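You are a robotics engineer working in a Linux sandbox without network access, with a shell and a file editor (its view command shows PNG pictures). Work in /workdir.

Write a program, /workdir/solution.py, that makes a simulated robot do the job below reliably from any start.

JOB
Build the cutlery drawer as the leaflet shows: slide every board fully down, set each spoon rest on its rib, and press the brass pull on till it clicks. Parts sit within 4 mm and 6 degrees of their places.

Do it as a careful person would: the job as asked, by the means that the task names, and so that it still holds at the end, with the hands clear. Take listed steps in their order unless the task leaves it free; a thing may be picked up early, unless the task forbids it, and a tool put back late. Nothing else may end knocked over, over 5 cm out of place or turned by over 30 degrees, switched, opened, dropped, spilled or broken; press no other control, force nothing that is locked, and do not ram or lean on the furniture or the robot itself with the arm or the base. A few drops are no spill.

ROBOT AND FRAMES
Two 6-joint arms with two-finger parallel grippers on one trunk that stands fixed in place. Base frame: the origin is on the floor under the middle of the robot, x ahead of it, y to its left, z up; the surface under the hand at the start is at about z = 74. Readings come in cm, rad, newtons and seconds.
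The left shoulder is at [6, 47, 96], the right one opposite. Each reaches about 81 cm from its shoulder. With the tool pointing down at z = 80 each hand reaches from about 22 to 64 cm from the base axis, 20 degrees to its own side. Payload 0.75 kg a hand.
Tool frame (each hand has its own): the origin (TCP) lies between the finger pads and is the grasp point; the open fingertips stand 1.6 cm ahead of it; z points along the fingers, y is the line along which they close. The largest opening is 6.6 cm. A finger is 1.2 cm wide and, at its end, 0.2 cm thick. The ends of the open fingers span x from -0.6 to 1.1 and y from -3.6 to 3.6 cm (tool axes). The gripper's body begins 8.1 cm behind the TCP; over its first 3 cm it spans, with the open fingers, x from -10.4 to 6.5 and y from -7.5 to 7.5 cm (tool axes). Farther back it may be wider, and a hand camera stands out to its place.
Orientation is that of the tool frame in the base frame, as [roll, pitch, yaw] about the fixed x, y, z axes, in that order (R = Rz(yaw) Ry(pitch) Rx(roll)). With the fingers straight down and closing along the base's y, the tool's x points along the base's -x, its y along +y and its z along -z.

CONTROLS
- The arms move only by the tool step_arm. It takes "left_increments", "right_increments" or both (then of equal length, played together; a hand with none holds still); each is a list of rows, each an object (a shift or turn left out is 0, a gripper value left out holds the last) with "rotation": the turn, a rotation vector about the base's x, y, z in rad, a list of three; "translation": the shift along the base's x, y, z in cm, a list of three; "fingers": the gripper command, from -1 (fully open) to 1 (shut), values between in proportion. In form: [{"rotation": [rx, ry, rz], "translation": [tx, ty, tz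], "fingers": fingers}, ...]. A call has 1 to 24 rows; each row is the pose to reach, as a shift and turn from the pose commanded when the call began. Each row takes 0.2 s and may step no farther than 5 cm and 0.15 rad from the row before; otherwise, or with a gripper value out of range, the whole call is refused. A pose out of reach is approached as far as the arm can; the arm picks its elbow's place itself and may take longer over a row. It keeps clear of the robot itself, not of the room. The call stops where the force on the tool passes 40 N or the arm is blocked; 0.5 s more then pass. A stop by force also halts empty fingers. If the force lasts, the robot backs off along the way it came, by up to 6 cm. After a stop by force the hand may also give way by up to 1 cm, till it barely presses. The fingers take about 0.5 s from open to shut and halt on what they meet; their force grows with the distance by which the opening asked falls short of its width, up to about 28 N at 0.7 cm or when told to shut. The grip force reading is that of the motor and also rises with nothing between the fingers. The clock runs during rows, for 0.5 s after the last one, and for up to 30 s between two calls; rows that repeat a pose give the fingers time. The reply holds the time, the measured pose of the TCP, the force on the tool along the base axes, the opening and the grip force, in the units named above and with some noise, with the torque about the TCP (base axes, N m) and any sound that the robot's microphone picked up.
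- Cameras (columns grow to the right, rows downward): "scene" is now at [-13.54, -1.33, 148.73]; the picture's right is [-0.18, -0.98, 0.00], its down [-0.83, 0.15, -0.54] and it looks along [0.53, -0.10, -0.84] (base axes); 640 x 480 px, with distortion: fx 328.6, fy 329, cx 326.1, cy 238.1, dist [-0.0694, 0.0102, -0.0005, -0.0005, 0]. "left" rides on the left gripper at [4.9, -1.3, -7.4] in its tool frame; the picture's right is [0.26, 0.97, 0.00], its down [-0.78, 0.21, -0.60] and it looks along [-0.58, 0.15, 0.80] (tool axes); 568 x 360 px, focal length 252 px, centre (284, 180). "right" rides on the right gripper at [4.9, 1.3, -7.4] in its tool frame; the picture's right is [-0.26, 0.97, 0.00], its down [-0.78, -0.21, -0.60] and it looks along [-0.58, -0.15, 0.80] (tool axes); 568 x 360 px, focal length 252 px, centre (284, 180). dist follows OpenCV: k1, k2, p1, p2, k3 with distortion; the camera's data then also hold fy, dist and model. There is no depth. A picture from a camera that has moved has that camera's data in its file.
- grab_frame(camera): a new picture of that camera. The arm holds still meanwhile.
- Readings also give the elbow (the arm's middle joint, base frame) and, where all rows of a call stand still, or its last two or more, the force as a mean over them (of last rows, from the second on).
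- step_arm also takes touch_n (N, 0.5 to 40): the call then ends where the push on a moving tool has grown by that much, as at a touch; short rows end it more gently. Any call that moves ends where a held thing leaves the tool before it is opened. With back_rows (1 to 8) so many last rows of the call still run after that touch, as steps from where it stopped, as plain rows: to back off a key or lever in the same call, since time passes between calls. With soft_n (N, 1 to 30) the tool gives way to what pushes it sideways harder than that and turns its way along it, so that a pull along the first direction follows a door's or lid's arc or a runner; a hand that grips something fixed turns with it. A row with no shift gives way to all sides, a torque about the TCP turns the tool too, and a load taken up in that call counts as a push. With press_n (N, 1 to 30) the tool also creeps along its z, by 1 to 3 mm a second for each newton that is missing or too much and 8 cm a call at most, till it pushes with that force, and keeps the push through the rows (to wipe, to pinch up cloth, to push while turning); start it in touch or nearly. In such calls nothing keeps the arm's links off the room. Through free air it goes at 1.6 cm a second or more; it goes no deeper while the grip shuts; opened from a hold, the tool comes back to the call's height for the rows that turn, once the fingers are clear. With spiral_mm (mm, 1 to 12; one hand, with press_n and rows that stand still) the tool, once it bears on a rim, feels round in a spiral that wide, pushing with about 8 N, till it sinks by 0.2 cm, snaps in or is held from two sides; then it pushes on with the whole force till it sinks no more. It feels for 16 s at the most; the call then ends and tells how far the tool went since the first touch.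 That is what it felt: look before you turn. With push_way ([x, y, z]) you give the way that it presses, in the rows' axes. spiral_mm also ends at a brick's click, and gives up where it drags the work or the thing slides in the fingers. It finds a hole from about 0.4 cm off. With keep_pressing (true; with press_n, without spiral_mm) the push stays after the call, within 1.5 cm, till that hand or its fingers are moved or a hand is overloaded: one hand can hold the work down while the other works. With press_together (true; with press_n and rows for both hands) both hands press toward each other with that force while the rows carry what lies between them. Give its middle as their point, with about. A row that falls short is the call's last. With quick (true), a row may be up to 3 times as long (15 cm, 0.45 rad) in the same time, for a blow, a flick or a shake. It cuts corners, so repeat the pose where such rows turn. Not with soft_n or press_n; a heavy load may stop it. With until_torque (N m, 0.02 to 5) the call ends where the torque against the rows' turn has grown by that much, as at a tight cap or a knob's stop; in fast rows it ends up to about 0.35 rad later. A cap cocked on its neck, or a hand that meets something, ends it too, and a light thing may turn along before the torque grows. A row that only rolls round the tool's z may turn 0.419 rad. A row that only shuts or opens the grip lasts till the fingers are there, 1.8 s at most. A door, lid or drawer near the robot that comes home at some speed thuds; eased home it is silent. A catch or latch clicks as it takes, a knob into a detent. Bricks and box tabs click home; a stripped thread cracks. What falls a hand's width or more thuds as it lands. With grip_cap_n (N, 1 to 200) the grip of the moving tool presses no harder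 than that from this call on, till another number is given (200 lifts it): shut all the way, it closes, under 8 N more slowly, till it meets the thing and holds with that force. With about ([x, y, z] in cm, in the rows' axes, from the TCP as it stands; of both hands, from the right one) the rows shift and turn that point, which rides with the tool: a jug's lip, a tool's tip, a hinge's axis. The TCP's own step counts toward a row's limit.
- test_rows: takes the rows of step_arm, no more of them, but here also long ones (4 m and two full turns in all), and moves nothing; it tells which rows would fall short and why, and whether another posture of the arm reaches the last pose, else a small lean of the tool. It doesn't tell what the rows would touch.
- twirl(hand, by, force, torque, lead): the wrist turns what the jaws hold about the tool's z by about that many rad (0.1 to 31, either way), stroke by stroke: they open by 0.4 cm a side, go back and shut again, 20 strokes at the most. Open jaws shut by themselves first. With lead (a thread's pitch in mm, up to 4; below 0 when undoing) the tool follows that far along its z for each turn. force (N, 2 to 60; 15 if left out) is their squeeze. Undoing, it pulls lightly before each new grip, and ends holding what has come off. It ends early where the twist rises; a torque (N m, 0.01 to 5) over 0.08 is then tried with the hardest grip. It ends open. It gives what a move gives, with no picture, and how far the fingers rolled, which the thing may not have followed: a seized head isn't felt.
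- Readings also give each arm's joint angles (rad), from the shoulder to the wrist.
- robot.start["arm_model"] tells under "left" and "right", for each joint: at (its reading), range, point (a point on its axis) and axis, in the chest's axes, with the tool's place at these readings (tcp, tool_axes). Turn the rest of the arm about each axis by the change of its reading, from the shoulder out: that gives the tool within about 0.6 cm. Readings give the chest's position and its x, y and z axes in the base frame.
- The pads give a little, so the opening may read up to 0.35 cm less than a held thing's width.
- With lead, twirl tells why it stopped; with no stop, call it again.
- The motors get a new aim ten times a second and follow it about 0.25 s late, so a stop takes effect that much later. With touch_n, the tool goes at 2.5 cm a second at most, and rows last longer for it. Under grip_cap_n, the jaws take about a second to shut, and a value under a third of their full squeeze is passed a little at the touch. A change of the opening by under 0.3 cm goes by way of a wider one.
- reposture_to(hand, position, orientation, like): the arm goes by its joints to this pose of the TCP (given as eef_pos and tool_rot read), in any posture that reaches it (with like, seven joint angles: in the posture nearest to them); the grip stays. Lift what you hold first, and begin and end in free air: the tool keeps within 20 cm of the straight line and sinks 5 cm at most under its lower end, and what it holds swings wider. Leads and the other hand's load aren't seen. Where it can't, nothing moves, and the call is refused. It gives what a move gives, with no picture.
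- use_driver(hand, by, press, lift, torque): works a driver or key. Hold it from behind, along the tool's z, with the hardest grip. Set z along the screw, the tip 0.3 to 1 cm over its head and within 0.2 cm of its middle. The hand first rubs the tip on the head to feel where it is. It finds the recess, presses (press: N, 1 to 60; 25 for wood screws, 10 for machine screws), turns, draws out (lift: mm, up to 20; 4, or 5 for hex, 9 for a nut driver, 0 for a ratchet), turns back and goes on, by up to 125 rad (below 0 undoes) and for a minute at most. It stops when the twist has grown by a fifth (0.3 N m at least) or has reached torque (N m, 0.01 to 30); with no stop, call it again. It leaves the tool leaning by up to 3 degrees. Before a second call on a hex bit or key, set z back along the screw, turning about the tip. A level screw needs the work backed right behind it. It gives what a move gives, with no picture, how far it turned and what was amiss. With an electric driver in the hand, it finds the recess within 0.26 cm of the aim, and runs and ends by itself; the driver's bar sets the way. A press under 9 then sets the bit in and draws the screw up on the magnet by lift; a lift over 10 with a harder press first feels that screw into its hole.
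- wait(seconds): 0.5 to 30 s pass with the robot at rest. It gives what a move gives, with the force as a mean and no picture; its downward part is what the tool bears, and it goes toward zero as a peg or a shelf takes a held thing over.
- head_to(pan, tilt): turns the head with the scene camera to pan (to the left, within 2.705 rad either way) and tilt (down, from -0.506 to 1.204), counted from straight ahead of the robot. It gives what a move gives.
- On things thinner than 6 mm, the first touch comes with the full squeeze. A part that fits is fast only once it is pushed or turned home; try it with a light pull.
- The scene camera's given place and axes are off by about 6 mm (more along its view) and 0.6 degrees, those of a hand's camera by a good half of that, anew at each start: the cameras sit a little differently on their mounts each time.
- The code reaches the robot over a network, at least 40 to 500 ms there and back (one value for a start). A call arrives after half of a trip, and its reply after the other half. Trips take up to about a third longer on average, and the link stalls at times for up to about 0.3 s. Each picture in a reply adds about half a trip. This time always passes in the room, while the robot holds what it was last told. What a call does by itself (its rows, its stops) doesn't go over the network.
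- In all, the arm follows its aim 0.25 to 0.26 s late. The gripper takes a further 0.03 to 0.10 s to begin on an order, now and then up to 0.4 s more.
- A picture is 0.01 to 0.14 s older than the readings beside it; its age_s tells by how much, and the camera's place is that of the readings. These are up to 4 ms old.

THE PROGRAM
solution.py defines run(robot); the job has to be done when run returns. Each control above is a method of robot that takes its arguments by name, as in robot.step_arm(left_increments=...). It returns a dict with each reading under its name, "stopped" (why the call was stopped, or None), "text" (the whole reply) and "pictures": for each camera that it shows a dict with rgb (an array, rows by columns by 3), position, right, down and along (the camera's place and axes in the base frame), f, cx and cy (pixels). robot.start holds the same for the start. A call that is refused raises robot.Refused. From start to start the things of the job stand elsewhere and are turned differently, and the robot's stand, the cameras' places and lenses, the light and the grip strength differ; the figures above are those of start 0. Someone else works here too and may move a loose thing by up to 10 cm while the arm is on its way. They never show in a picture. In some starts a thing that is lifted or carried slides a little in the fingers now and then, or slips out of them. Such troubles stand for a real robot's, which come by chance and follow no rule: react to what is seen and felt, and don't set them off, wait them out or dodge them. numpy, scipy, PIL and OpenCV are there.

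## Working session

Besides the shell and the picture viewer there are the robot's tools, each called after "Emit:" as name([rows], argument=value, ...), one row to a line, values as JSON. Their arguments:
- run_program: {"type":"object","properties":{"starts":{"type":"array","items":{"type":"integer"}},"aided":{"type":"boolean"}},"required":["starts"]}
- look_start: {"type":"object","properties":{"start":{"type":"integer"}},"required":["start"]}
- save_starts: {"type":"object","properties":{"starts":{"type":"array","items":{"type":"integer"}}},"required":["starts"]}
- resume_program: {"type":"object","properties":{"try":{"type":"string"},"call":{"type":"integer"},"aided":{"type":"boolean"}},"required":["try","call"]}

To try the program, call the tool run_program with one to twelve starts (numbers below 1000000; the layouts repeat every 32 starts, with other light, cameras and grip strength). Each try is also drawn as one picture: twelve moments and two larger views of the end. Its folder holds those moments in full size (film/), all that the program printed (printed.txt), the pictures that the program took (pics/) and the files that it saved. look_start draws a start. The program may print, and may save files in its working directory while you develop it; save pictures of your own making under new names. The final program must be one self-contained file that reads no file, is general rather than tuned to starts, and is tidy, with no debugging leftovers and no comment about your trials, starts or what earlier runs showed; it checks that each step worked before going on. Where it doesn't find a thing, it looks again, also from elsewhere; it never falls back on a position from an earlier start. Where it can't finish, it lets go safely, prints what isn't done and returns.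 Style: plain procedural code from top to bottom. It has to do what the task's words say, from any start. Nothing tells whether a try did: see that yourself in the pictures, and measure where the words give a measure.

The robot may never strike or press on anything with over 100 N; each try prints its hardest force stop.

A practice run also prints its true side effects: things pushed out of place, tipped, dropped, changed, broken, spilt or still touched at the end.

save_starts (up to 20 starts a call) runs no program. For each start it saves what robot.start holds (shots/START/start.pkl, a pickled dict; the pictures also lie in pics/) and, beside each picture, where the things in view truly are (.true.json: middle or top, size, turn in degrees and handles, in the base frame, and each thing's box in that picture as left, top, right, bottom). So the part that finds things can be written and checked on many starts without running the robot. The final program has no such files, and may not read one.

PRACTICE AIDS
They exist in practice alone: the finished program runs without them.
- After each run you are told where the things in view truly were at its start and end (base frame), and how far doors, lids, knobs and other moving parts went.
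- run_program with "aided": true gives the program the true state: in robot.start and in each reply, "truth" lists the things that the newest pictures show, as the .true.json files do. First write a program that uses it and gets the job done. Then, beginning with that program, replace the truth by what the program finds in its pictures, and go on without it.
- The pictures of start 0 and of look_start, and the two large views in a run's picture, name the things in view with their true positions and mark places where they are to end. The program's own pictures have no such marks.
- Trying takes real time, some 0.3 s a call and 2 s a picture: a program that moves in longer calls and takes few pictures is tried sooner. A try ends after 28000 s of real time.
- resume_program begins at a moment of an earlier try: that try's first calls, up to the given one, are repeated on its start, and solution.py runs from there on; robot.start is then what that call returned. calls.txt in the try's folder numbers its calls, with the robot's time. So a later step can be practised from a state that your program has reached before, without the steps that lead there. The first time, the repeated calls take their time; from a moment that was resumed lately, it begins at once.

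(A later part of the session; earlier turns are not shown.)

Emit:
run_program(starts=[4096,4097,4098,4099,4100,4101,4102,4103,4105,4106,4108,4110])

```text
start 4096: the program ran to its end; ended at 1849 s after 748 calls; force stops 0; side effects: none; picture: runs/045_start4096/film.png
truly, at the start (base frame, cm): drawer shell middle [37.2, -4.5, 77.5], turned 90.0 degrees; grooved end board middle [39.5, 36.5, 77.6], turned -90.0 degrees; grooved end board middle [39.5, 32.5, 77.6], turned -90.0 degrees; long divider middle [39.5, 28.5, 77.0], turned 0.0 degrees; long divider middle [39.5, 24.7, 77.0], turned 0.0 degrees; long divider middle [39.5, 20.9, 77.0], turned 0.0 degrees; cross divider middle [42.5, -30.0, 77.0], turned -90.0 degrees; cross divider middle [42.5, -33.8, 77.0], turned -90.0 degrees; spoon rest middle [51.9, -57.3, 75.3], turned -171.0 degrees; spoon rest middle [67.3, -43.2, 75.3], turned 27.0 degrees; spoon rest middle [62.1, -29.1, 75.3], turned 55.0 degrees; spoon rest middle [27.3, -26.3, 75.3], turned 30.0 degrees; drawer front middle [42.5, -38.5, 78.8], turned -90.0 degrees; edge pull middle [31.3, -48.7, 74.8], turned -25.0 degrees; drawer leaflet middle [72.4, 0.9, 87.3], turned -79.0 degrees
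truly, at the end (base frame, cm): drawer shell middle [40.7, -9.0, 77.5], turned -25.0 degrees; grooved end board middle [54.4, -15.5, 77.9], turned 155.0 degrees; grooved end board middle [26.2, -2.3, 77.9], turned -25.0 degrees; long divider middle [40.3, -8.9, 77.3], turned -25.0 degrees; long divider middle [42.6, -4.0, 77.3], turned -25.0 degrees; long divider middle [37.9, -13.8, 77.3], turned -25.0 degrees; cross divider middle [44.1, -10.6, 77.3], turned -25.0 degrees; cross divider middle [49.0, -13.0, 77.3], turned -25.0 degrees; spoon rest middle [31.0, -7.5, 76.2], turned -25.0 degrees; spoon rest middle [35.6, 2.5, 76.2], turned -25.0 degrees; spoon rest middle [33.3, -2.6, 76.2], turned 155.0 degrees; spoon rest middle [28.7, -12.4, 76.2], turned -25.0 degrees; drawer front middle [56.9, -16.5, 78.3], turned -25.0 degrees; edge pull middle [58.2, -17.2, 81.6], turned -25.0 degrees
The drawer is built.

start 4097: the program ran to its end; ended at 1946 s after 864 calls; force stops 0; side effects: none; picture: runs/045_start4097/film.png
truly, at the start (base frame, cm): drawer shell middle [40.8, 1.0, 77.5], turned 92.0 degrees; grooved end board middle [39.5, 36.5, 77.6], turned -90.0 degrees; grooved end board middle [39.5, 32.5, 77.6], turned -90.0 degrees; long divider middle [39.5, 28.5, 77.0], turned 0.0 degrees; long divider middle [39.5, 24.7, 77.0], turned 0.0 degrees; long divider middle [39.5, 20.9, 77.0], turned 0.0 degrees; cross divider middle [42.5, -30.0, 77.0], turned -90.0 degrees; cross divider middle [42.5, -33.8, 77.0], turned -90.0 degrees; spoon rest middle [63.7, -34.6, 75.3], turned 120.0 degrees; spoon rest middle [57.9, -48.1, 75.3], turned 152.0 degrees; spoon rest middle [23.0, -39.0, 75.3], turned -40.0 degrees; spoon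 rest middle [39.0, -48.1, 75.3], turned -171.0 degrees; drawer front middle [42.5, -38.5, 78.8], turned -90.0 degrees; edge pull middle [51.3, -21.2, 74.8], turned -1.0 degrees; drawer leaflet middle [73.7, -7.1, 87.3], turned -94.0 degrees
truly, at the end (base frame, cm): drawer shell middle [43.7, -6.6, 77.5], turned 159.0 degrees; grooved end board middle [29.5, -1.1, 77.9], turned -21.0 degrees; grooved end board middle [58.6, -12.2, 77.9], turned 159.0 degrees; long divider middle [42.1, -11.7, 77.3], turned 159.0 degrees; long divider middle [44.1, -6.6, 77.3], turned 159.0 degrees; long divider middle [46.1, -1.5, 77.3], turned 159.0 degrees; cross divider middle [40.1, -5.1, 77.3], turned 159.0 degrees; cross divider middle [35.0, -3.2, 77.3], turned 159.0 degrees; spoon rest middle [51.5, -12.3, 76.2], turned -21.0 degrees; spoon rest middle [55.4, -2.2, 76.2], turned 158.0 degrees; spoon rest middle [49.5, -17.5, 76.2], turned -21.0 degrees; spoon rest middle [53.4, -7.2, 76.2], turned 159.0 degrees; drawer front middle [26.9, -0.1, 78.3], turned 159.0 degrees; edge pull middle [25.6, 0.4, 81.6], turned 159.0 degrees
The drawer is built.

start 4098: the program ran to its end; ended at 1756 s after 835 calls; force stops 0; side effects: none; picture: runs/045_start4098/film.png
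truly, at the start (base frame, cm): drawer shell middle [41.5, -4.3, 77.5], turned -92.0 degrees; grooved end board middle [39.5, 36.5, 77.6], turned -90.0 degrees; grooved end board middle [39.5, 32.5, 77.6], turned -90.0 degrees; long divider middle [39.5, 28.5, 77.0], turned 0.0 degrees; long divider middle [39.5, 24.7, 77.0], turned 0.0 degrees; long divider middle [39.5, 20.9, 77.0], turned 0.0 degrees; cross divider middle [42.5, -30.0, 77.0], turned -90.0 degrees; cross divider middle [42.5, -33.8, 77.0], turned -90.0 degrees; spoon rest middle [32.4, -45.0, 75.3], turned 157.0 degrees; spoon rest middle [31.1, -38.4, 75.3], turned 7.0 degrees; spoon rest middle [23.4, -45.0, 75.3], turned 178.0 degrees; spoon rest middle [62.0, -15.0, 75.3], turned -149.0 degrees; drawer front middle [61.8, -36.6, 78.2], turned 173.0 degrees; edge pull middle [52.3, -47.3, 74.8], turned -165.0 degrees
truly, at the end (base frame, cm): drawer shell middle [44.5, -6.9, 77.5], turned 173.0 degrees; grooved end board middle [60.4, -8.8, 77.9], turned 173.0 degrees; grooved end board middle [29.4, -5.2, 77.9], turned -7.0 degrees; long divider middle [45.5, -1.6, 77.3], turned 173.0 degrees; long divider middle [44.9, -7.0, 77.3], turned 173.0 degrees; long divider middle [44.3, -12.4, 77.3], turned 173.0 degrees; cross divider middle [40.7, -6.5, 77.3], turned 173.0 degrees; cross divider middle [35.2, -5.9, 77.3], turned 173.0 degrees; spoon rest middle [54.2, -5.3, 76.2], turned 173.0 degrees; spoon rest middle [54.8, -0.1, 76.2], turned 173.0 degrees; spoon rest middle [52.8, -16.3, 76.2], turned -7.0 degrees; spoon rest middle [53.5, -10.7, 76.2], turned 173.0 degrees; drawer front middle [26.7, -4.7, 78.3], turned 173.0 degrees; edge pull middle [25.2, -4.6, 81.6], turned 173.0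 degrees
The drawer is built.

start 4099: the program ran to its end; ended at 8131 s after 3056 calls; force stops 0; side effects: none; picture: runs/045_start4099/film.png
truly, at the start (base frame, cm): drawer shell middle [35.9, -2.8, 77.5], turned -94.0 degrees; grooved end board middle [39.5, 36.5, 77.6], turned -90.0 degrees; grooved end board middle [39.5, 32.5, 77.6], turned -90.0 degrees; long divider middle [39.5, 28.5, 77.0], turned 0.0 degrees; long divider middle [39.5, 24.7, 77.0], turned 0.0 degrees; long divider middle [39.5, 20.9, 77.0], turned 0.0 degrees; cross divider middle [42.5, -30.0, 77.0], turned -90.0 degrees; cross divider middle [42.5, -33.8, 77.0], turned -90.0 degrees; spoon rest middle [28.3, -51.6, 75.3], turned 5.0 degrees; spoon rest middle [55.9, -19.4, 75.3], turned -50.0 degrees; spoon rest middle [40.1, -46.4, 75.3], turned 164.0 degrees; spoon rest middle [53.9, -50.6, 75.3], turned -123.0 degrees; drawer front middle [64.0, -42.7, 78.2], turned -4.0 degrees; edge pull middle [57.6, -26.9, 74.8], turned -15.0 degrees; drawer leaflet middle [74.0, 2.9, 87.3], turned -90.0 degrees
truly, at the end (base frame, cm): drawer shell middle [32.9, -0.5, 77.5], turned -79.0 degrees; grooved end board middle [29.8, 15.2, 77.9], turned -79.0 degrees; grooved end board middle [36.0, -15.3, 77.9], turned 101.0 degrees; long divider middle [27.6, -1.1, 77.3], turned -79.0 degrees; long divider middle [32.9, -0.1, 77.3], turned -79.0 degrees; long divider middle [38.2, 1.0, 77.3], turned -79.0 degrees; cross divider middle [34.8, -9.5, 77.3], turned -79.0 degrees; cross divider middle [45.2, -56.9, 76.4], turned -9.0 degrees; spoon rest middle [28.3, -51.6, 75.3], turned 5.0 degrees; spoon rest middle [55.9, -19.4, 75.3], turned -50.0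 degrees; spoon rest middle [40.1, -46.4, 75.3], turned 164.0 degrees; spoon rest middle [53.9, -50.6, 75.3], turned -123.0 degrees; drawer front middle [64.0, -42.7, 78.2], turned -4.0 degrees; edge pull middle [57.6, -26.9, 74.8], turned -15.0 degrees
Not done: 1 x cross divider, 4 x spoon rest, 1 x front, 1 x pull

start 4100: the program ran to its end; ended at 1952 s after 897 calls; force stops 0; side effects: none; picture: runs/045_start4100/film.png
truly, at the start (base frame, cm): drawer shell middle [44.8, -2.1, 77.5], turned -94.0 degrees; grooved end board middle [39.5, 36.5, 77.6], turned -90.0 degrees; grooved end board middle [39.5, 32.5, 77.6], turned -90.0 degrees; long divider middle [39.5, 28.5, 77.0], turned 0.0 degrees; long divider middle [39.5, 24.7, 77.0], turned 0.0 degrees; long divider middle [39.5, 20.9, 77.0], turned 0.0 degrees; cross divider middle [42.5, -30.0, 77.0], turned -90.0 degrees; cross divider middle [42.5, -33.8, 77.0], turned -90.0 degrees; spoon rest middle [35.2, -45.6, 75.3], turned -64.0 degrees; spoon rest middle [64.6, -37.0, 75.3], turned 83.0 degrees; spoon rest middle [34.7, -58.6, 75.3], turned 130.0 degrees; spoon rest middle [52.7, -49.6, 75.3], turned -45.0 degrees; drawer front middle [42.5, -38.5, 78.8], turned -90.0 degrees; edge pull middle [24.2, -21.4, 74.8], turned -129.0 degrees; drawer leaflet middle [73.8, -3.6, 87.3], turned -99.0 degrees
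truly, at the end (base frame, cm): drawer shell middle [40.8, -4.3, 77.5], turned -77.0 degrees; grooved end board middle [37.4, 11.4, 77.9], turned -78.0 degrees; grooved end board middle [44.0, -19.1, 77.9], turned 103.0 degrees; long divider middle [35.4, -5.1, 77.3], turned -78.0 degrees; long divider middle [40.7, -3.9, 77.3], turned -78.0 degrees; long divider middle [46.1, -2.8, 77.3], turned -78.0 degrees; cross divider middle [41.6, -8.0, 77.3], turned -78.0 degrees; cross divider middle [42.8, -13.4, 77.3], turned -78.0 degrees; spoon rest middle [30.9, 3.2, 76.2], turned 103.0 degrees; spoon rest middle [36.2, 4.4, 76.2], turned -78.0 degrees; spoon rest middle [46.9, 6.7, 76.2], turned -78.0 degrees; spoon rest middle [41.6, 5.5, 76.2], turned 102.0 degrees; drawer front middle [44.8, -21.7, 78.3], turned -77.0 degrees; edge pull middle [45.1, -23.2, 81.6], turned -78.0 degrees
The drawer is built.

start 4101: the program ran to its end; ended at 1754 s after 807 calls; force stops 0; side effects: none; picture: runs/045_start4101/film.png
truly, at the start (base frame, cm): drawer shell middle [47.0, -2.7, 77.5], turned -88.0 degrees; grooved end board middle [39.5, 36.5, 77.6], turned -90.0 degrees; grooved end board middle [39.5, 32.5, 77.6], turned -90.0 degrees; long divider middle [39.5, 28.5, 77.0], turned 0.0 degrees; long divider middle [39.5, 24.7, 77.0], turned 0.0 degrees; long divider middle [39.5, 20.9, 77.0], turned 0.0 degrees; cross divider middle [42.5, -30.0, 77.0], turned -90.0 degrees; cross divider middle [42.5, -33.8, 77.0], turned -90.0 degrees; spoon rest middle [28.8, -42.3, 75.3], turned 178.0 degrees; spoon rest middle [40.8, -45.5, 75.3], turned -9.0 degrees; spoon rest middle [47.0, -59.2, 75.3], turned -96.0 degrees; spoon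 rest middle [47.0, -43.7, 75.3], turned 28.0 degrees; drawer front middle [56.5, -43.1, 78.2], turned -179.0 degrees; edge pull middle [24.5, -16.2, 74.8], turned 169.0 degrees; drawer leaflet middle [73.8, -9.4, 87.3], turned -94.0 degrees
truly, at the end (base frame, cm): drawer shell middle [44.2, -5.9, 77.5], turned 141.0 degrees; grooved end board middle [56.6, -15.9, 77.9], turned 141.0 degrees; grooved end board middle [32.5, 3.8, 77.9], turned -39.0 degrees; long divider middle [48.0, -1.8, 77.3], turned 141.0 degrees; long divider middle [44.6, -6.1, 77.3], turned 141.0 degrees; long divider middle [41.1, -10.3, 77.3], turned 141.0 degrees; cross divider middle [41.3, -3.4, 77.3], turned 141.0 degrees; cross divider middle [37.1, 0.1, 77.3], turned 141.0 degrees; spoon rest middle [53.3, -9.6, 76.2], turned 141.0 degrees; spoon rest middle [56.7, -5.5, 76.2], turned 140.0 degrees; spoon rest middle [46.3, -18.1, 76.2], turned -39.0 degrees; spoon rest middle [49.8, -13.8, 76.2], turned 141.0 degrees; drawer front middle [30.3, 5.5, 78.3], turned 141.0 degrees; edge pull middle [29.2, 6.4, 81.6], turned 141.0 degrees
The drawer is built.

start 4102: the program ran to its end; ended at 2236 s after 945 calls; force stops 0; side effects: none; picture: runs/045_start4102/film.png
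truly, at the start (base frame, cm): drawer shell middle [40.7, 2.2, 77.5], turned -172.0 degrees; grooved end board middle [39.5, 36.5, 77.6], turned -90.0 degrees; grooved end board middle [39.5, 32.5, 77.6], turned -90.0 degrees; long divider middle [39.5, 28.5, 77.0], turned 0.0 degrees; long divider middle [39.5, 24.7, 77.0], turned 0.0 degrees; long divider middle [39.5, 20.9, 77.0], turned 0.0 degrees; cross divider middle [42.5, -30.0, 77.0], turned -90.0 degrees; cross divider middle [42.5, -33.8, 77.0], turned -90.0 degrees; spoon rest middle [52.1, -44.0, 75.3], turned -125.0 degrees; spoon rest middle [30.8, -17.4, 75.3], turned -114.0 degrees; spoon rest middle [43.3, -51.7, 75.3], turned -172.0 degrees; spoon rest middle [62.6, -41.9, 75.3], turned -134.0 degrees; drawer front middle [42.5, -38.5, 78.8], turned -90.0 degrees; edge pull middle [47.5, -21.5, 74.8], turned 104.0 degrees
truly, at the end (base frame, cm): drawer shell middle [39.8, -6.1, 77.5], turned -92.0 degrees; grooved end board middle [39.3, -21.3, 77.9], turned 88.0 degrees; grooved end board middle [40.3, 9.9, 77.9], turned -92.0 degrees; long divider middle [34.3, -5.5, 77.3], turned -92.0 degrees; long divider middle [39.8, -5.6, 77.3], turned -92.0 degrees; long divider middle [45.2, -5.8, 77.3], turned -92.0 degrees; cross divider middle [39.7, -9.9, 77.3], turned -92.0 degrees; cross divider middle [39.5, -15.4, 77.3], turned -92.0 degrees; spoon rest middle [31.9, 3.6, 76.2], turned -92.0 degrees; spoon rest middle [42.9, 3.2, 76.2], turned -92.0 degrees; spoon rest middle [48.3, 3.1, 76.2], turned 88.0 degrees; spoon rest middle [37.5, 3.4, 76.2], turned 88.0 degrees; drawer front middle [39.3, -24.0, 78.3], turned -92.0 degrees; edge pull middle [39.3, -25.5, 81.6], turned -91.0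 degrees
The drawer is built.

start 4103: the program ran to its end; ended at 2193 s after 847 calls; force stops 0; side effects: none; picture: runs/045_start4103/film.png
truly, at the start (base frame, cm): drawer shell middle [34.8, -0.8, 77.5], turned -100.0 degrees; grooved end board middle [39.5, 36.5, 77.6], turned -90.0 degrees; grooved end board middle [39.5, 32.5, 77.6], turned -90.0 degrees; long divider middle [39.5, 28.5, 77.0], turned 0.0 degrees; long divider middle [39.5, 24.7, 77.0], turned 0.0 degrees; long divider middle [39.5, 20.9, 77.0], turned 0.0 degrees; cross divider middle [42.5, -30.0, 77.0], turned -90.0 degrees; cross divider middle [42.5, -33.8, 77.0], turned -90.0 degrees; spoon rest middle [35.1, -56.5, 75.3], turned -173.0 degrees; spoon rest middle [55.3, -47.6, 75.3], turned -76.0 degrees; spoon rest middle [29.9, -49.9, 75.3], turned -121.0 degrees; spoon rest middle [48.2, -47.6, 75.3], turned 18.0 degrees; drawer front middle [42.5, -38.5, 78.8], turned -90.0 degrees; edge pull middle [29.2, -24.7, 74.8], turned -26.0 degrees; drawer leaflet middle [76.0, -2.7, 87.3], turned -88.0 degrees
truly, at the end (base frame, cm): drawer shell middle [40.3, -10.7, 77.5], turned -19.0 degrees; grooved end board middle [25.2, -5.5, 77.9], turned -19.0 degrees; grooved end board middle [54.7, -15.7, 77.9], turned 161.0 degrees; long divider middle [38.2, -15.7, 77.3], turned -19.0 degrees; long divider middle [39.9, -10.6, 77.3], turned -19.0 degrees; long divider middle [41.7, -5.5, 77.3], turned -19.0 degrees; cross divider middle [43.9, -12.0, 77.3], turned -19.0 degrees; cross divider middle [49.1, -13.8, 77.3], turned 161.0 degrees; spoon rest middle [28.8, -15.4, 76.2], turned -19.0 degrees; spoon rest middle [34.1, 0.1, 76.2], turned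 -19.0 degrees; spoon rest middle [32.4, -5.0, 76.2], turned 161.0 degrees; spoon rest middle [30.6, -10.1, 76.2], turned -19.0 degrees; drawer front middle [57.3, -16.6, 78.3], turned -19.0 degrees; edge pull middle [58.7, -17.0, 81.6], turned -18.0 degrees
The drawer is built.

start 4105: the program ran to its end; ended at 1796 s after 827 calls; force stops 0; side effects: none; picture: runs/045_start4105/film.png
truly, at the start (base frame, cm): drawer shell middle [42.6, -2.9, 77.5], turned -115.0 degrees; grooved end board middle [39.5, 36.5, 77.6], turned -90.0 degrees; grooved end board middle [39.5, 32.5, 77.6], turned -90.0 degrees; long divider middle [39.5, 28.5, 77.0], turned 0.0 degrees; long divider middle [39.5, 24.7, 77.0], turned 0.0 degrees; long divider middle [39.5, 20.9, 77.0], turned 0.0 degrees; cross divider middle [42.5, -30.0, 77.0], turned -90.0 degrees; cross divider middle [42.5, -33.8, 77.0], turned -90.0 degrees; spoon rest middle [33.0, -55.6, 75.3], turned 45.0 degrees; spoon rest middle [36.1, -46.3, 75.3], turned -84.0 degrees; spoon rest middle [51.0, -43.2, 75.3], turned 70.0 degrees; spoon rest middle [49.1, -55.3, 75.3], turned 57.0 degrees; drawer front middle [42.5, -38.5, 78.8], turned -90.0 degrees; edge pull middle [28.9, -44.3, 74.8], turned 49.0 degrees
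truly, at the end (base frame, cm): drawer shell middle [39.8, -6.9, 77.5], turned -23.0 degrees; grooved end board middle [25.1, -0.7, 77.9], turned -23.0 degrees; grooved end board middle [53.7, -12.9, 77.9], turned 157.0 degrees; long divider middle [37.3, -11.8, 77.3], turned -23.0 degrees; long divider middle [39.4, -6.8, 77.3], turned -23.0 degrees; long divider middle [41.6, -1.8, 77.3], turned -23.0 degrees; cross divider middle [43.3, -8.5, 77.3], turned -23.0 degrees; cross divider middle [48.4, -10.6, 77.3], turned -23.0 degrees; spoon rest middle [28.0, -10.7, 76.2], turned -23.0 degrees; spoon rest middle [32.2, -0.7, 76.2], turned -23.0 degrees; spoon rest middle [34.5, 4.4, 76.2], turned -24.0 degrees; spoon rest middle [30.1, -5.7, 76.2], turned 157.0 degrees; drawer front middle [56.3, -14.0, 78.3], turned -23.0 degrees; edge pull middle [57.6, -14.5, 81.6], turned -23.0 degrees
The drawer is built.

start 4106: the program ran to its end; ended at 1893 s after 847 calls; force stops 0; side effects: none; picture: runs/045_start4106/film.png
truly, at the start (base frame, cm): drawer shell middle [50.8, -0.3, 77.5], turned -88.0 degrees; grooved end board middle [39.5, 36.5, 77.6], turned -90.0 degrees; grooved end board middle [39.5, 32.5, 77.6], turned -90.0 degrees; long divider middle [39.5, 28.5, 77.0], turned 0.0 degrees; long divider middle [39.5, 24.7, 77.0], turned 0.0 degrees; long divider middle [39.5, 20.9, 77.0], turned 0.0 degrees; cross divider middle [42.5, -30.0, 77.0], turned -90.0 degrees; cross divider middle [42.5, -33.8, 77.0], turned -90.0 degrees; spoon rest middle [28.3, -49.5, 75.3], turned -146.0 degrees; spoon rest middle [35.5, -49.7, 75.3], turned 121.0 degrees; spoon rest middle [66.1, -40.0, 75.3], turned 110.0 degrees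; spoon rest middle [43.9, -47.8, 75.3], turned 62.0 degrees; drawer front middle [42.5, -38.5, 78.8], turned -90.0 degrees; edge pull middle [25.5, -33.0, 75.8], turned -90.0 degrees; drawer leaflet middle [76.5, -5.1, 87.3], turned -95.0 degrees
truly, at the end (base frame, cm): drawer shell middle [45.0, -12.1, 77.5], turned 165.0 degrees; grooved end board middle [60.4, -16.1, 77.9], turned 165.0 degrees; grooved end board middle [30.3, -8.2, 77.9], turned -15.0 degrees; long divider middle [46.7, -6.9, 77.3], turned 165.0 degrees; long divider middle [45.3, -12.2, 77.3], turned 165.0 degrees; long divider middle [44.0, -17.4, 77.3], turned 165.0 degrees; cross divider middle [41.3, -11.1, 77.3], turned 165.0 degrees; cross divider middle [36.0, -9.7, 77.3], turned 165.0 degrees; spoon rest middle [56.2, -6.5, 76.2], turned -15.0 degrees; spoon rest middle [54.8, -11.9, 76.2], turned 166.0 degrees; spoon rest middle [52.0, -22.4, 76.2], turned -15.0 degrees; spoon rest middle [53.4, -17.2, 76.2], turned 165.0 degrees; drawer front middle [27.7, -7.4, 78.3], turned 165.0 degrees; edge pull middle [26.3, -7.0, 81.6], turned 165.0 degrees
The drawer is built.

start 4108: the program ran to its end; ended at 2038 s after 842 calls; force stops 0; side effects: none; picture: runs/045_start4108/film.png
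truly, at the start (base frame, cm): drawer shell middle [45.7, -9.8, 77.5], turned -84.0 degrees; grooved end board middle [39.5, 36.5, 77.6], turned -90.0 degrees; grooved end board middle [39.5, 32.5, 77.6], turned -90.0 degrees; long divider middle [39.5, 28.5, 77.0], turned 0.0 degrees; long divider middle [39.5, 24.7, 77.0], turned 0.0 degrees; long divider middle [39.5, 20.9, 77.0], turned 0.0 degrees; cross divider middle [42.5, -30.0, 77.0], turned -90.0 degrees; cross divider middle [42.5, -33.8, 77.0], turned -90.0 degrees; spoon rest middle [30.6, -48.0, 75.3], turned 2.0 degrees; spoon rest middle [56.7, -45.6, 75.3], turned -20.0 degrees; spoon rest middle [29.9, -39.0, 75.3], turned 62.0 degrees; spoon rest middle [68.2, -30.1, 75.3], turned -164.0 degrees; drawer front middle [35.6, -54.6, 78.2], turned -87.0 degrees; edge pull middle [27.1, -18.2, 74.8], turned -111.0 degrees; drawer leaflet middle [73.8, 7.7, 87.3], turned -92.0 degrees
truly, at the end (base frame, cm): drawer shell middle [42.3, -2.0, 77.5], turned -68.0 degrees; grooved end board middle [36.4, 12.9, 77.9], turned -68.0 degrees; grooved end board middle [48.0, -16.1, 77.9], turned 112.0 degrees; long divider middle [37.1, -3.7, 77.3], turned -68.0 degrees; long divider middle [42.2, -1.7, 77.3], turned -68.0 degrees; long divider middle [47.2, 0.4, 77.3], turned -68.0 degrees; cross divider middle [43.7, -5.5, 77.3], turned -68.0 degrees; cross divider middle [45.8, -10.6, 77.3], turned -68.0 degrees; spoon rest middle [46.4, 9.9, 76.2], turned -68.0 degrees; spoon rest middle [41.5, 7.8, 76.2], turned 112.0 degrees; spoon rest middle [31.2, 3.7, 76.2], turned 112.0 degrees; spoon rest middle [36.4, 5.8, 76.2], turned -68.0 degrees; drawer front middle [49.0, -18.6, 78.3], turned -68.0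 degrees; edge pull middle [49.5, -20.0, 81.6], turned -68.0 degrees
The drawer is built.

start 4110: the program ran to its end; ended at 1978 s after 823 calls; force stops 0; side effects: none; picture: runs/045_start4110/film.png
truly, at the start (base frame, cm): drawer shell middle [37.2, -2.6, 77.5], turned -95.0 degrees; grooved end board middle [39.5, 36.5, 77.6], turned -90.0 degrees; grooved end board middle [39.5, 32.5, 77.6], turned -90.0 degrees; long divider middle [39.5, 28.5, 77.0], turned 0.0 degrees; long divider middle [39.5, 24.7, 77.0], turned 0.0 degrees; long divider middle [39.5, 20.9, 77.0], turned 0.0 degrees; cross divider middle [42.5, -30.0, 77.0], turned -90.0 degrees; cross divider middle [42.5, -33.8, 77.0], turned -90.0 degrees; spoon rest middle [33.3, -25.0, 75.3], turned -117.0 degrees; spoon rest middle [66.6, -36.0, 75.3], turned 86.0 degrees; spoon rest middle [48.8, -45.6, 75.3], turned 99.0 degrees; spoon rest middle [58.8, -17.9, 75.3], turned -23.0 degrees; drawer front middle [42.5, -38.5, 78.8], turned -90.0 degrees; edge pull middle [40.2, -53.6, 74.8], turned -28.0 degrees; drawer leaflet middle [75.8, -2.4, 87.3], turned -84.0 degrees
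truly, at the end (base frame, cm): drawer shell middle [43.6, -10.1, 77.5], turned 154.0 degrees; grooved end board middle [57.9, -17.1, 77.9], turned 154.0 degrees; grooved end board middle [30.0, -3.3, 77.9], turned -26.0 degrees; long divider middle [46.4, -5.3, 77.3], turned 154.0 degrees; long divider middle [43.9, -10.2, 77.3], turned 154.0 degrees; long divider middle [41.6, -15.1, 77.3], turned 154.0 degrees; cross divider middle [40.2, -8.4, 77.3], turned 154.0 degrees; cross divider middle [35.3, -5.9, 77.3], turned 154.0 degrees; spoon rest middle [50.9, -16.6, 76.2], turned -26.0 degrees; spoon rest middle [48.4, -21.6, 76.2], turned -26.0 degrees; spoon rest middle [53.3, -11.6, 76.2], turned 154.0 degrees; spoon rest middle [55.6, -6.8, 76.2], turned -26.0 degrees; drawer front middle [27.5, -2.1, 78.3], turned 154.0 degrees; edge pull middle [26.2, -1.5, 81.6], turned 153.0 degrees
The drawer is built.
```

```bash
cd /workdir; ls runs/045_start4099 runs/045_start4099/film; ls runs/045_start4099/pics | wc -l; du -sh runs/045_*; ls -la --time-style=full-iso runs/045_*/printed.txt runs/045_*/solution.py; head -c 1500 runs/045_start4099/calls.txt; wc runs/045_start4099/calls.txt
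```

```text
runs/045_start4099:
calls.txt
film
film.png
pics
printed.txt
solution.py

runs/045_start4099/film:
00_0s.png
01_189s.png
02_593s.png
03_1045s.png
04_1962s.png
05_2585s.png
06_3180s.png
07_4221s.png
08_5530s.png
09_6554s.png
10_7559s.png
11_8131s.png
2166
68M	runs/045_start4096
88M	runs/045_start4097
84M	runs/045_start4098
291M	runs/045_start4099
91M	runs/045_start4100
78M	runs/045_start4101
95M	runs/045_start4102
82M	runs/045_start4103
84M	runs/045_start4105
85M	runs/045_start4106
84M	runs/045_start4108
85M	runs/045_start4110
-rw-r--r-- 1 agent agent     21 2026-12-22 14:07:40.519699585 +0000 runs/045_start4096/printed.txt
-rw-r--r-- 1 agent agent 128720 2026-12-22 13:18:07.602059210 +0000 runs/045_start4096/solution.py
-rw-r--r-- 1 agent agent     21 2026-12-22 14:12:06.951687620 +0000 runs/045_start4097/printed.txt
-rw-r--r-- 1 agent agent 128720 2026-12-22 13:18:09.808301098 +0000 runs/045_start4097/solution.py
-rw-r--r-- 1 agent agent     21 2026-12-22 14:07:41.695699533 +0000 runs/045_start4098/printed.txt
-rw-r--r-- 1 agent agent 128720 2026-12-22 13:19:46.777361482 +0000 runs/045_start4098/solution.py
-rw-r--r-- 1 agent agent     65 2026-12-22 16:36:39.927298127 +0000 runs/045_start4099/printed.txt
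-rw-r--r-- 1 agent agent 128720 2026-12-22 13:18:59.027201666 +0000 runs/045_start4099/solution.py
-rw-r--r-- 1 agent agent     21 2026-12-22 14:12:17.051687167 +0000 runs/045_start4100/printed.txt
-rw-r--r-- 1 agent agent 128720 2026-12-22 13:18:08.717833436 +0000 runs/045_start4100/solution.py
-rw-r--r-- 1 agent agent     21 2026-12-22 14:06:29.819702760 +0000 runs/045_start4101/printed.txt
-rw-r--r-- 1 agent agent 128720 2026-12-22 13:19:47.922574323 +0000 runs/045_start4101/solution.py
-rw-r--r-- 1 agent agent     21 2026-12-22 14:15:19.199678987 +0000 runs/045_start4102/printed.txt
-rw-r--r-- 1 agent agent 128720 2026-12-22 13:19:05.678794605 +0000 runs/045_start4102/solution.py
-rw-r--r-- 1 agent agent     21 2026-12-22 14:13:55.827682731 +0000 runs/045_start4103/printed.txt
-rw-r--r-- 1 agent agent 128720 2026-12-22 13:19:50.738208222 +0000 runs/045_start4103/solution.py
-rw-r--r-- 1 agent agent     21 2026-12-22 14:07:59.103698751 +0000 runs/045_start4105/printed.txt
-rw-r--r-- 1 agent agent 128720 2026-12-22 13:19:49.738200686 +0000 runs/045_start4105/solution.py
-rw-r--r-- 1 agent agent     21 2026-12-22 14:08:38.531696980 +0000 runs/045_start4106/printed.txt
-rw-r--r-- 1 agent agent 128720 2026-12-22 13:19:06.450227874 +0000 runs/045_start4106/solution.py
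-rw-r--r-- 1 agent agent     21 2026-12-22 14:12:40.623686108 +0000 runs/045_start4108/printed.txt
-rw-r--r-- 1 agent agent 128720 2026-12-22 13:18:09.003001381 +0000 runs/045_start4108/solution.py
-rw-r--r-- 1 agent agent     21 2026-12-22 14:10:03.475693165 +0000 runs/045_start4110/printed.txt
-rw-r--r-- 1 agent agent 128720 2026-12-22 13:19:02.081768589 +0000 runs/045_start4110/solution.py
1 4.3 s step_arm
2 5.0 s reposture_to
3 8.6 s step_arm
4 9.4 s reposture_to
5 10.6 s head_to
6 10.6 s grab_frame
7 28.5 s step_arm
8 31.5 s step_arm
9 33.4 s step_arm
10 33.5 s grab_frame
11 38.5 s step_arm
12 41.5 s step_arm
13 44.9 s step_arm
14 44.9 s grab_frame
15 50.4 s step_arm
16 53.4 s step_arm
17 56.9 s step_arm
18 57.0 s grab_frame
19 60.4 s step_arm
20 63.3 s step_arm
21 65.5 s step_arm
22 66.3 s reposture_to
23 71.3 s step_arm
24 73.6 s step_arm
25 73.7 s grab_frame
26 81.0 s step_arm
27 84.0 s step_arm
28 86.9 s step_arm
29 89.1 s step_arm
30 89.2 s grab_frame
31 94.3 s step_arm
32 97.3 s step_arm
33 100.4 s step_arm
34 103.4 s step_arm
35 105.6 s step_arm
36 105.6 s grab_frame
37 108.9 s step_arm
38 111.9 s step_arm
39 114.2 s step_arm
40 115.0 s reposture_to
41 121.4 s step_arm
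42 121.5 s grab_frame
43 128.8 s step_arm
44 132.0 s step_arm
45 133.5 s step_arm
46 133.6 s grab_frame
47 141.4 s step_arm
48 141.5 s grab_frame
49 146.9 s step_arm
50 149.3 s step_arm
51 149.5 s grab_frame
52 155.0 s step_arm
53 155.8 s reposture_to
54 155.9 s grab_frame
55 160.1 s step_arm
56 160.1 s grab_frame
57 162.5 s step_arm
58 164.0 s step_arm
59 164.1 s grab_frame
60 166.6 s step_arm
61 167.7 s step_arm
62 170.1 s step_arm
63 170.2 s grab_frame
64 174.6 s step_arm
65 178.9 s step_arm
66 181.6 s step_arm
67 181.7 s grab_frame
68 184.8 s step_arm
69 189.5 s step_arm
70 189.5 s grab_frame
71 189.7 s grab_frame
72 195.2 s step_arm
73 200.6 s step_arm
74 201.5 s step_arm
75 201.6 s 3056 12224 71024 runs/045_start4099/calls.txt
```

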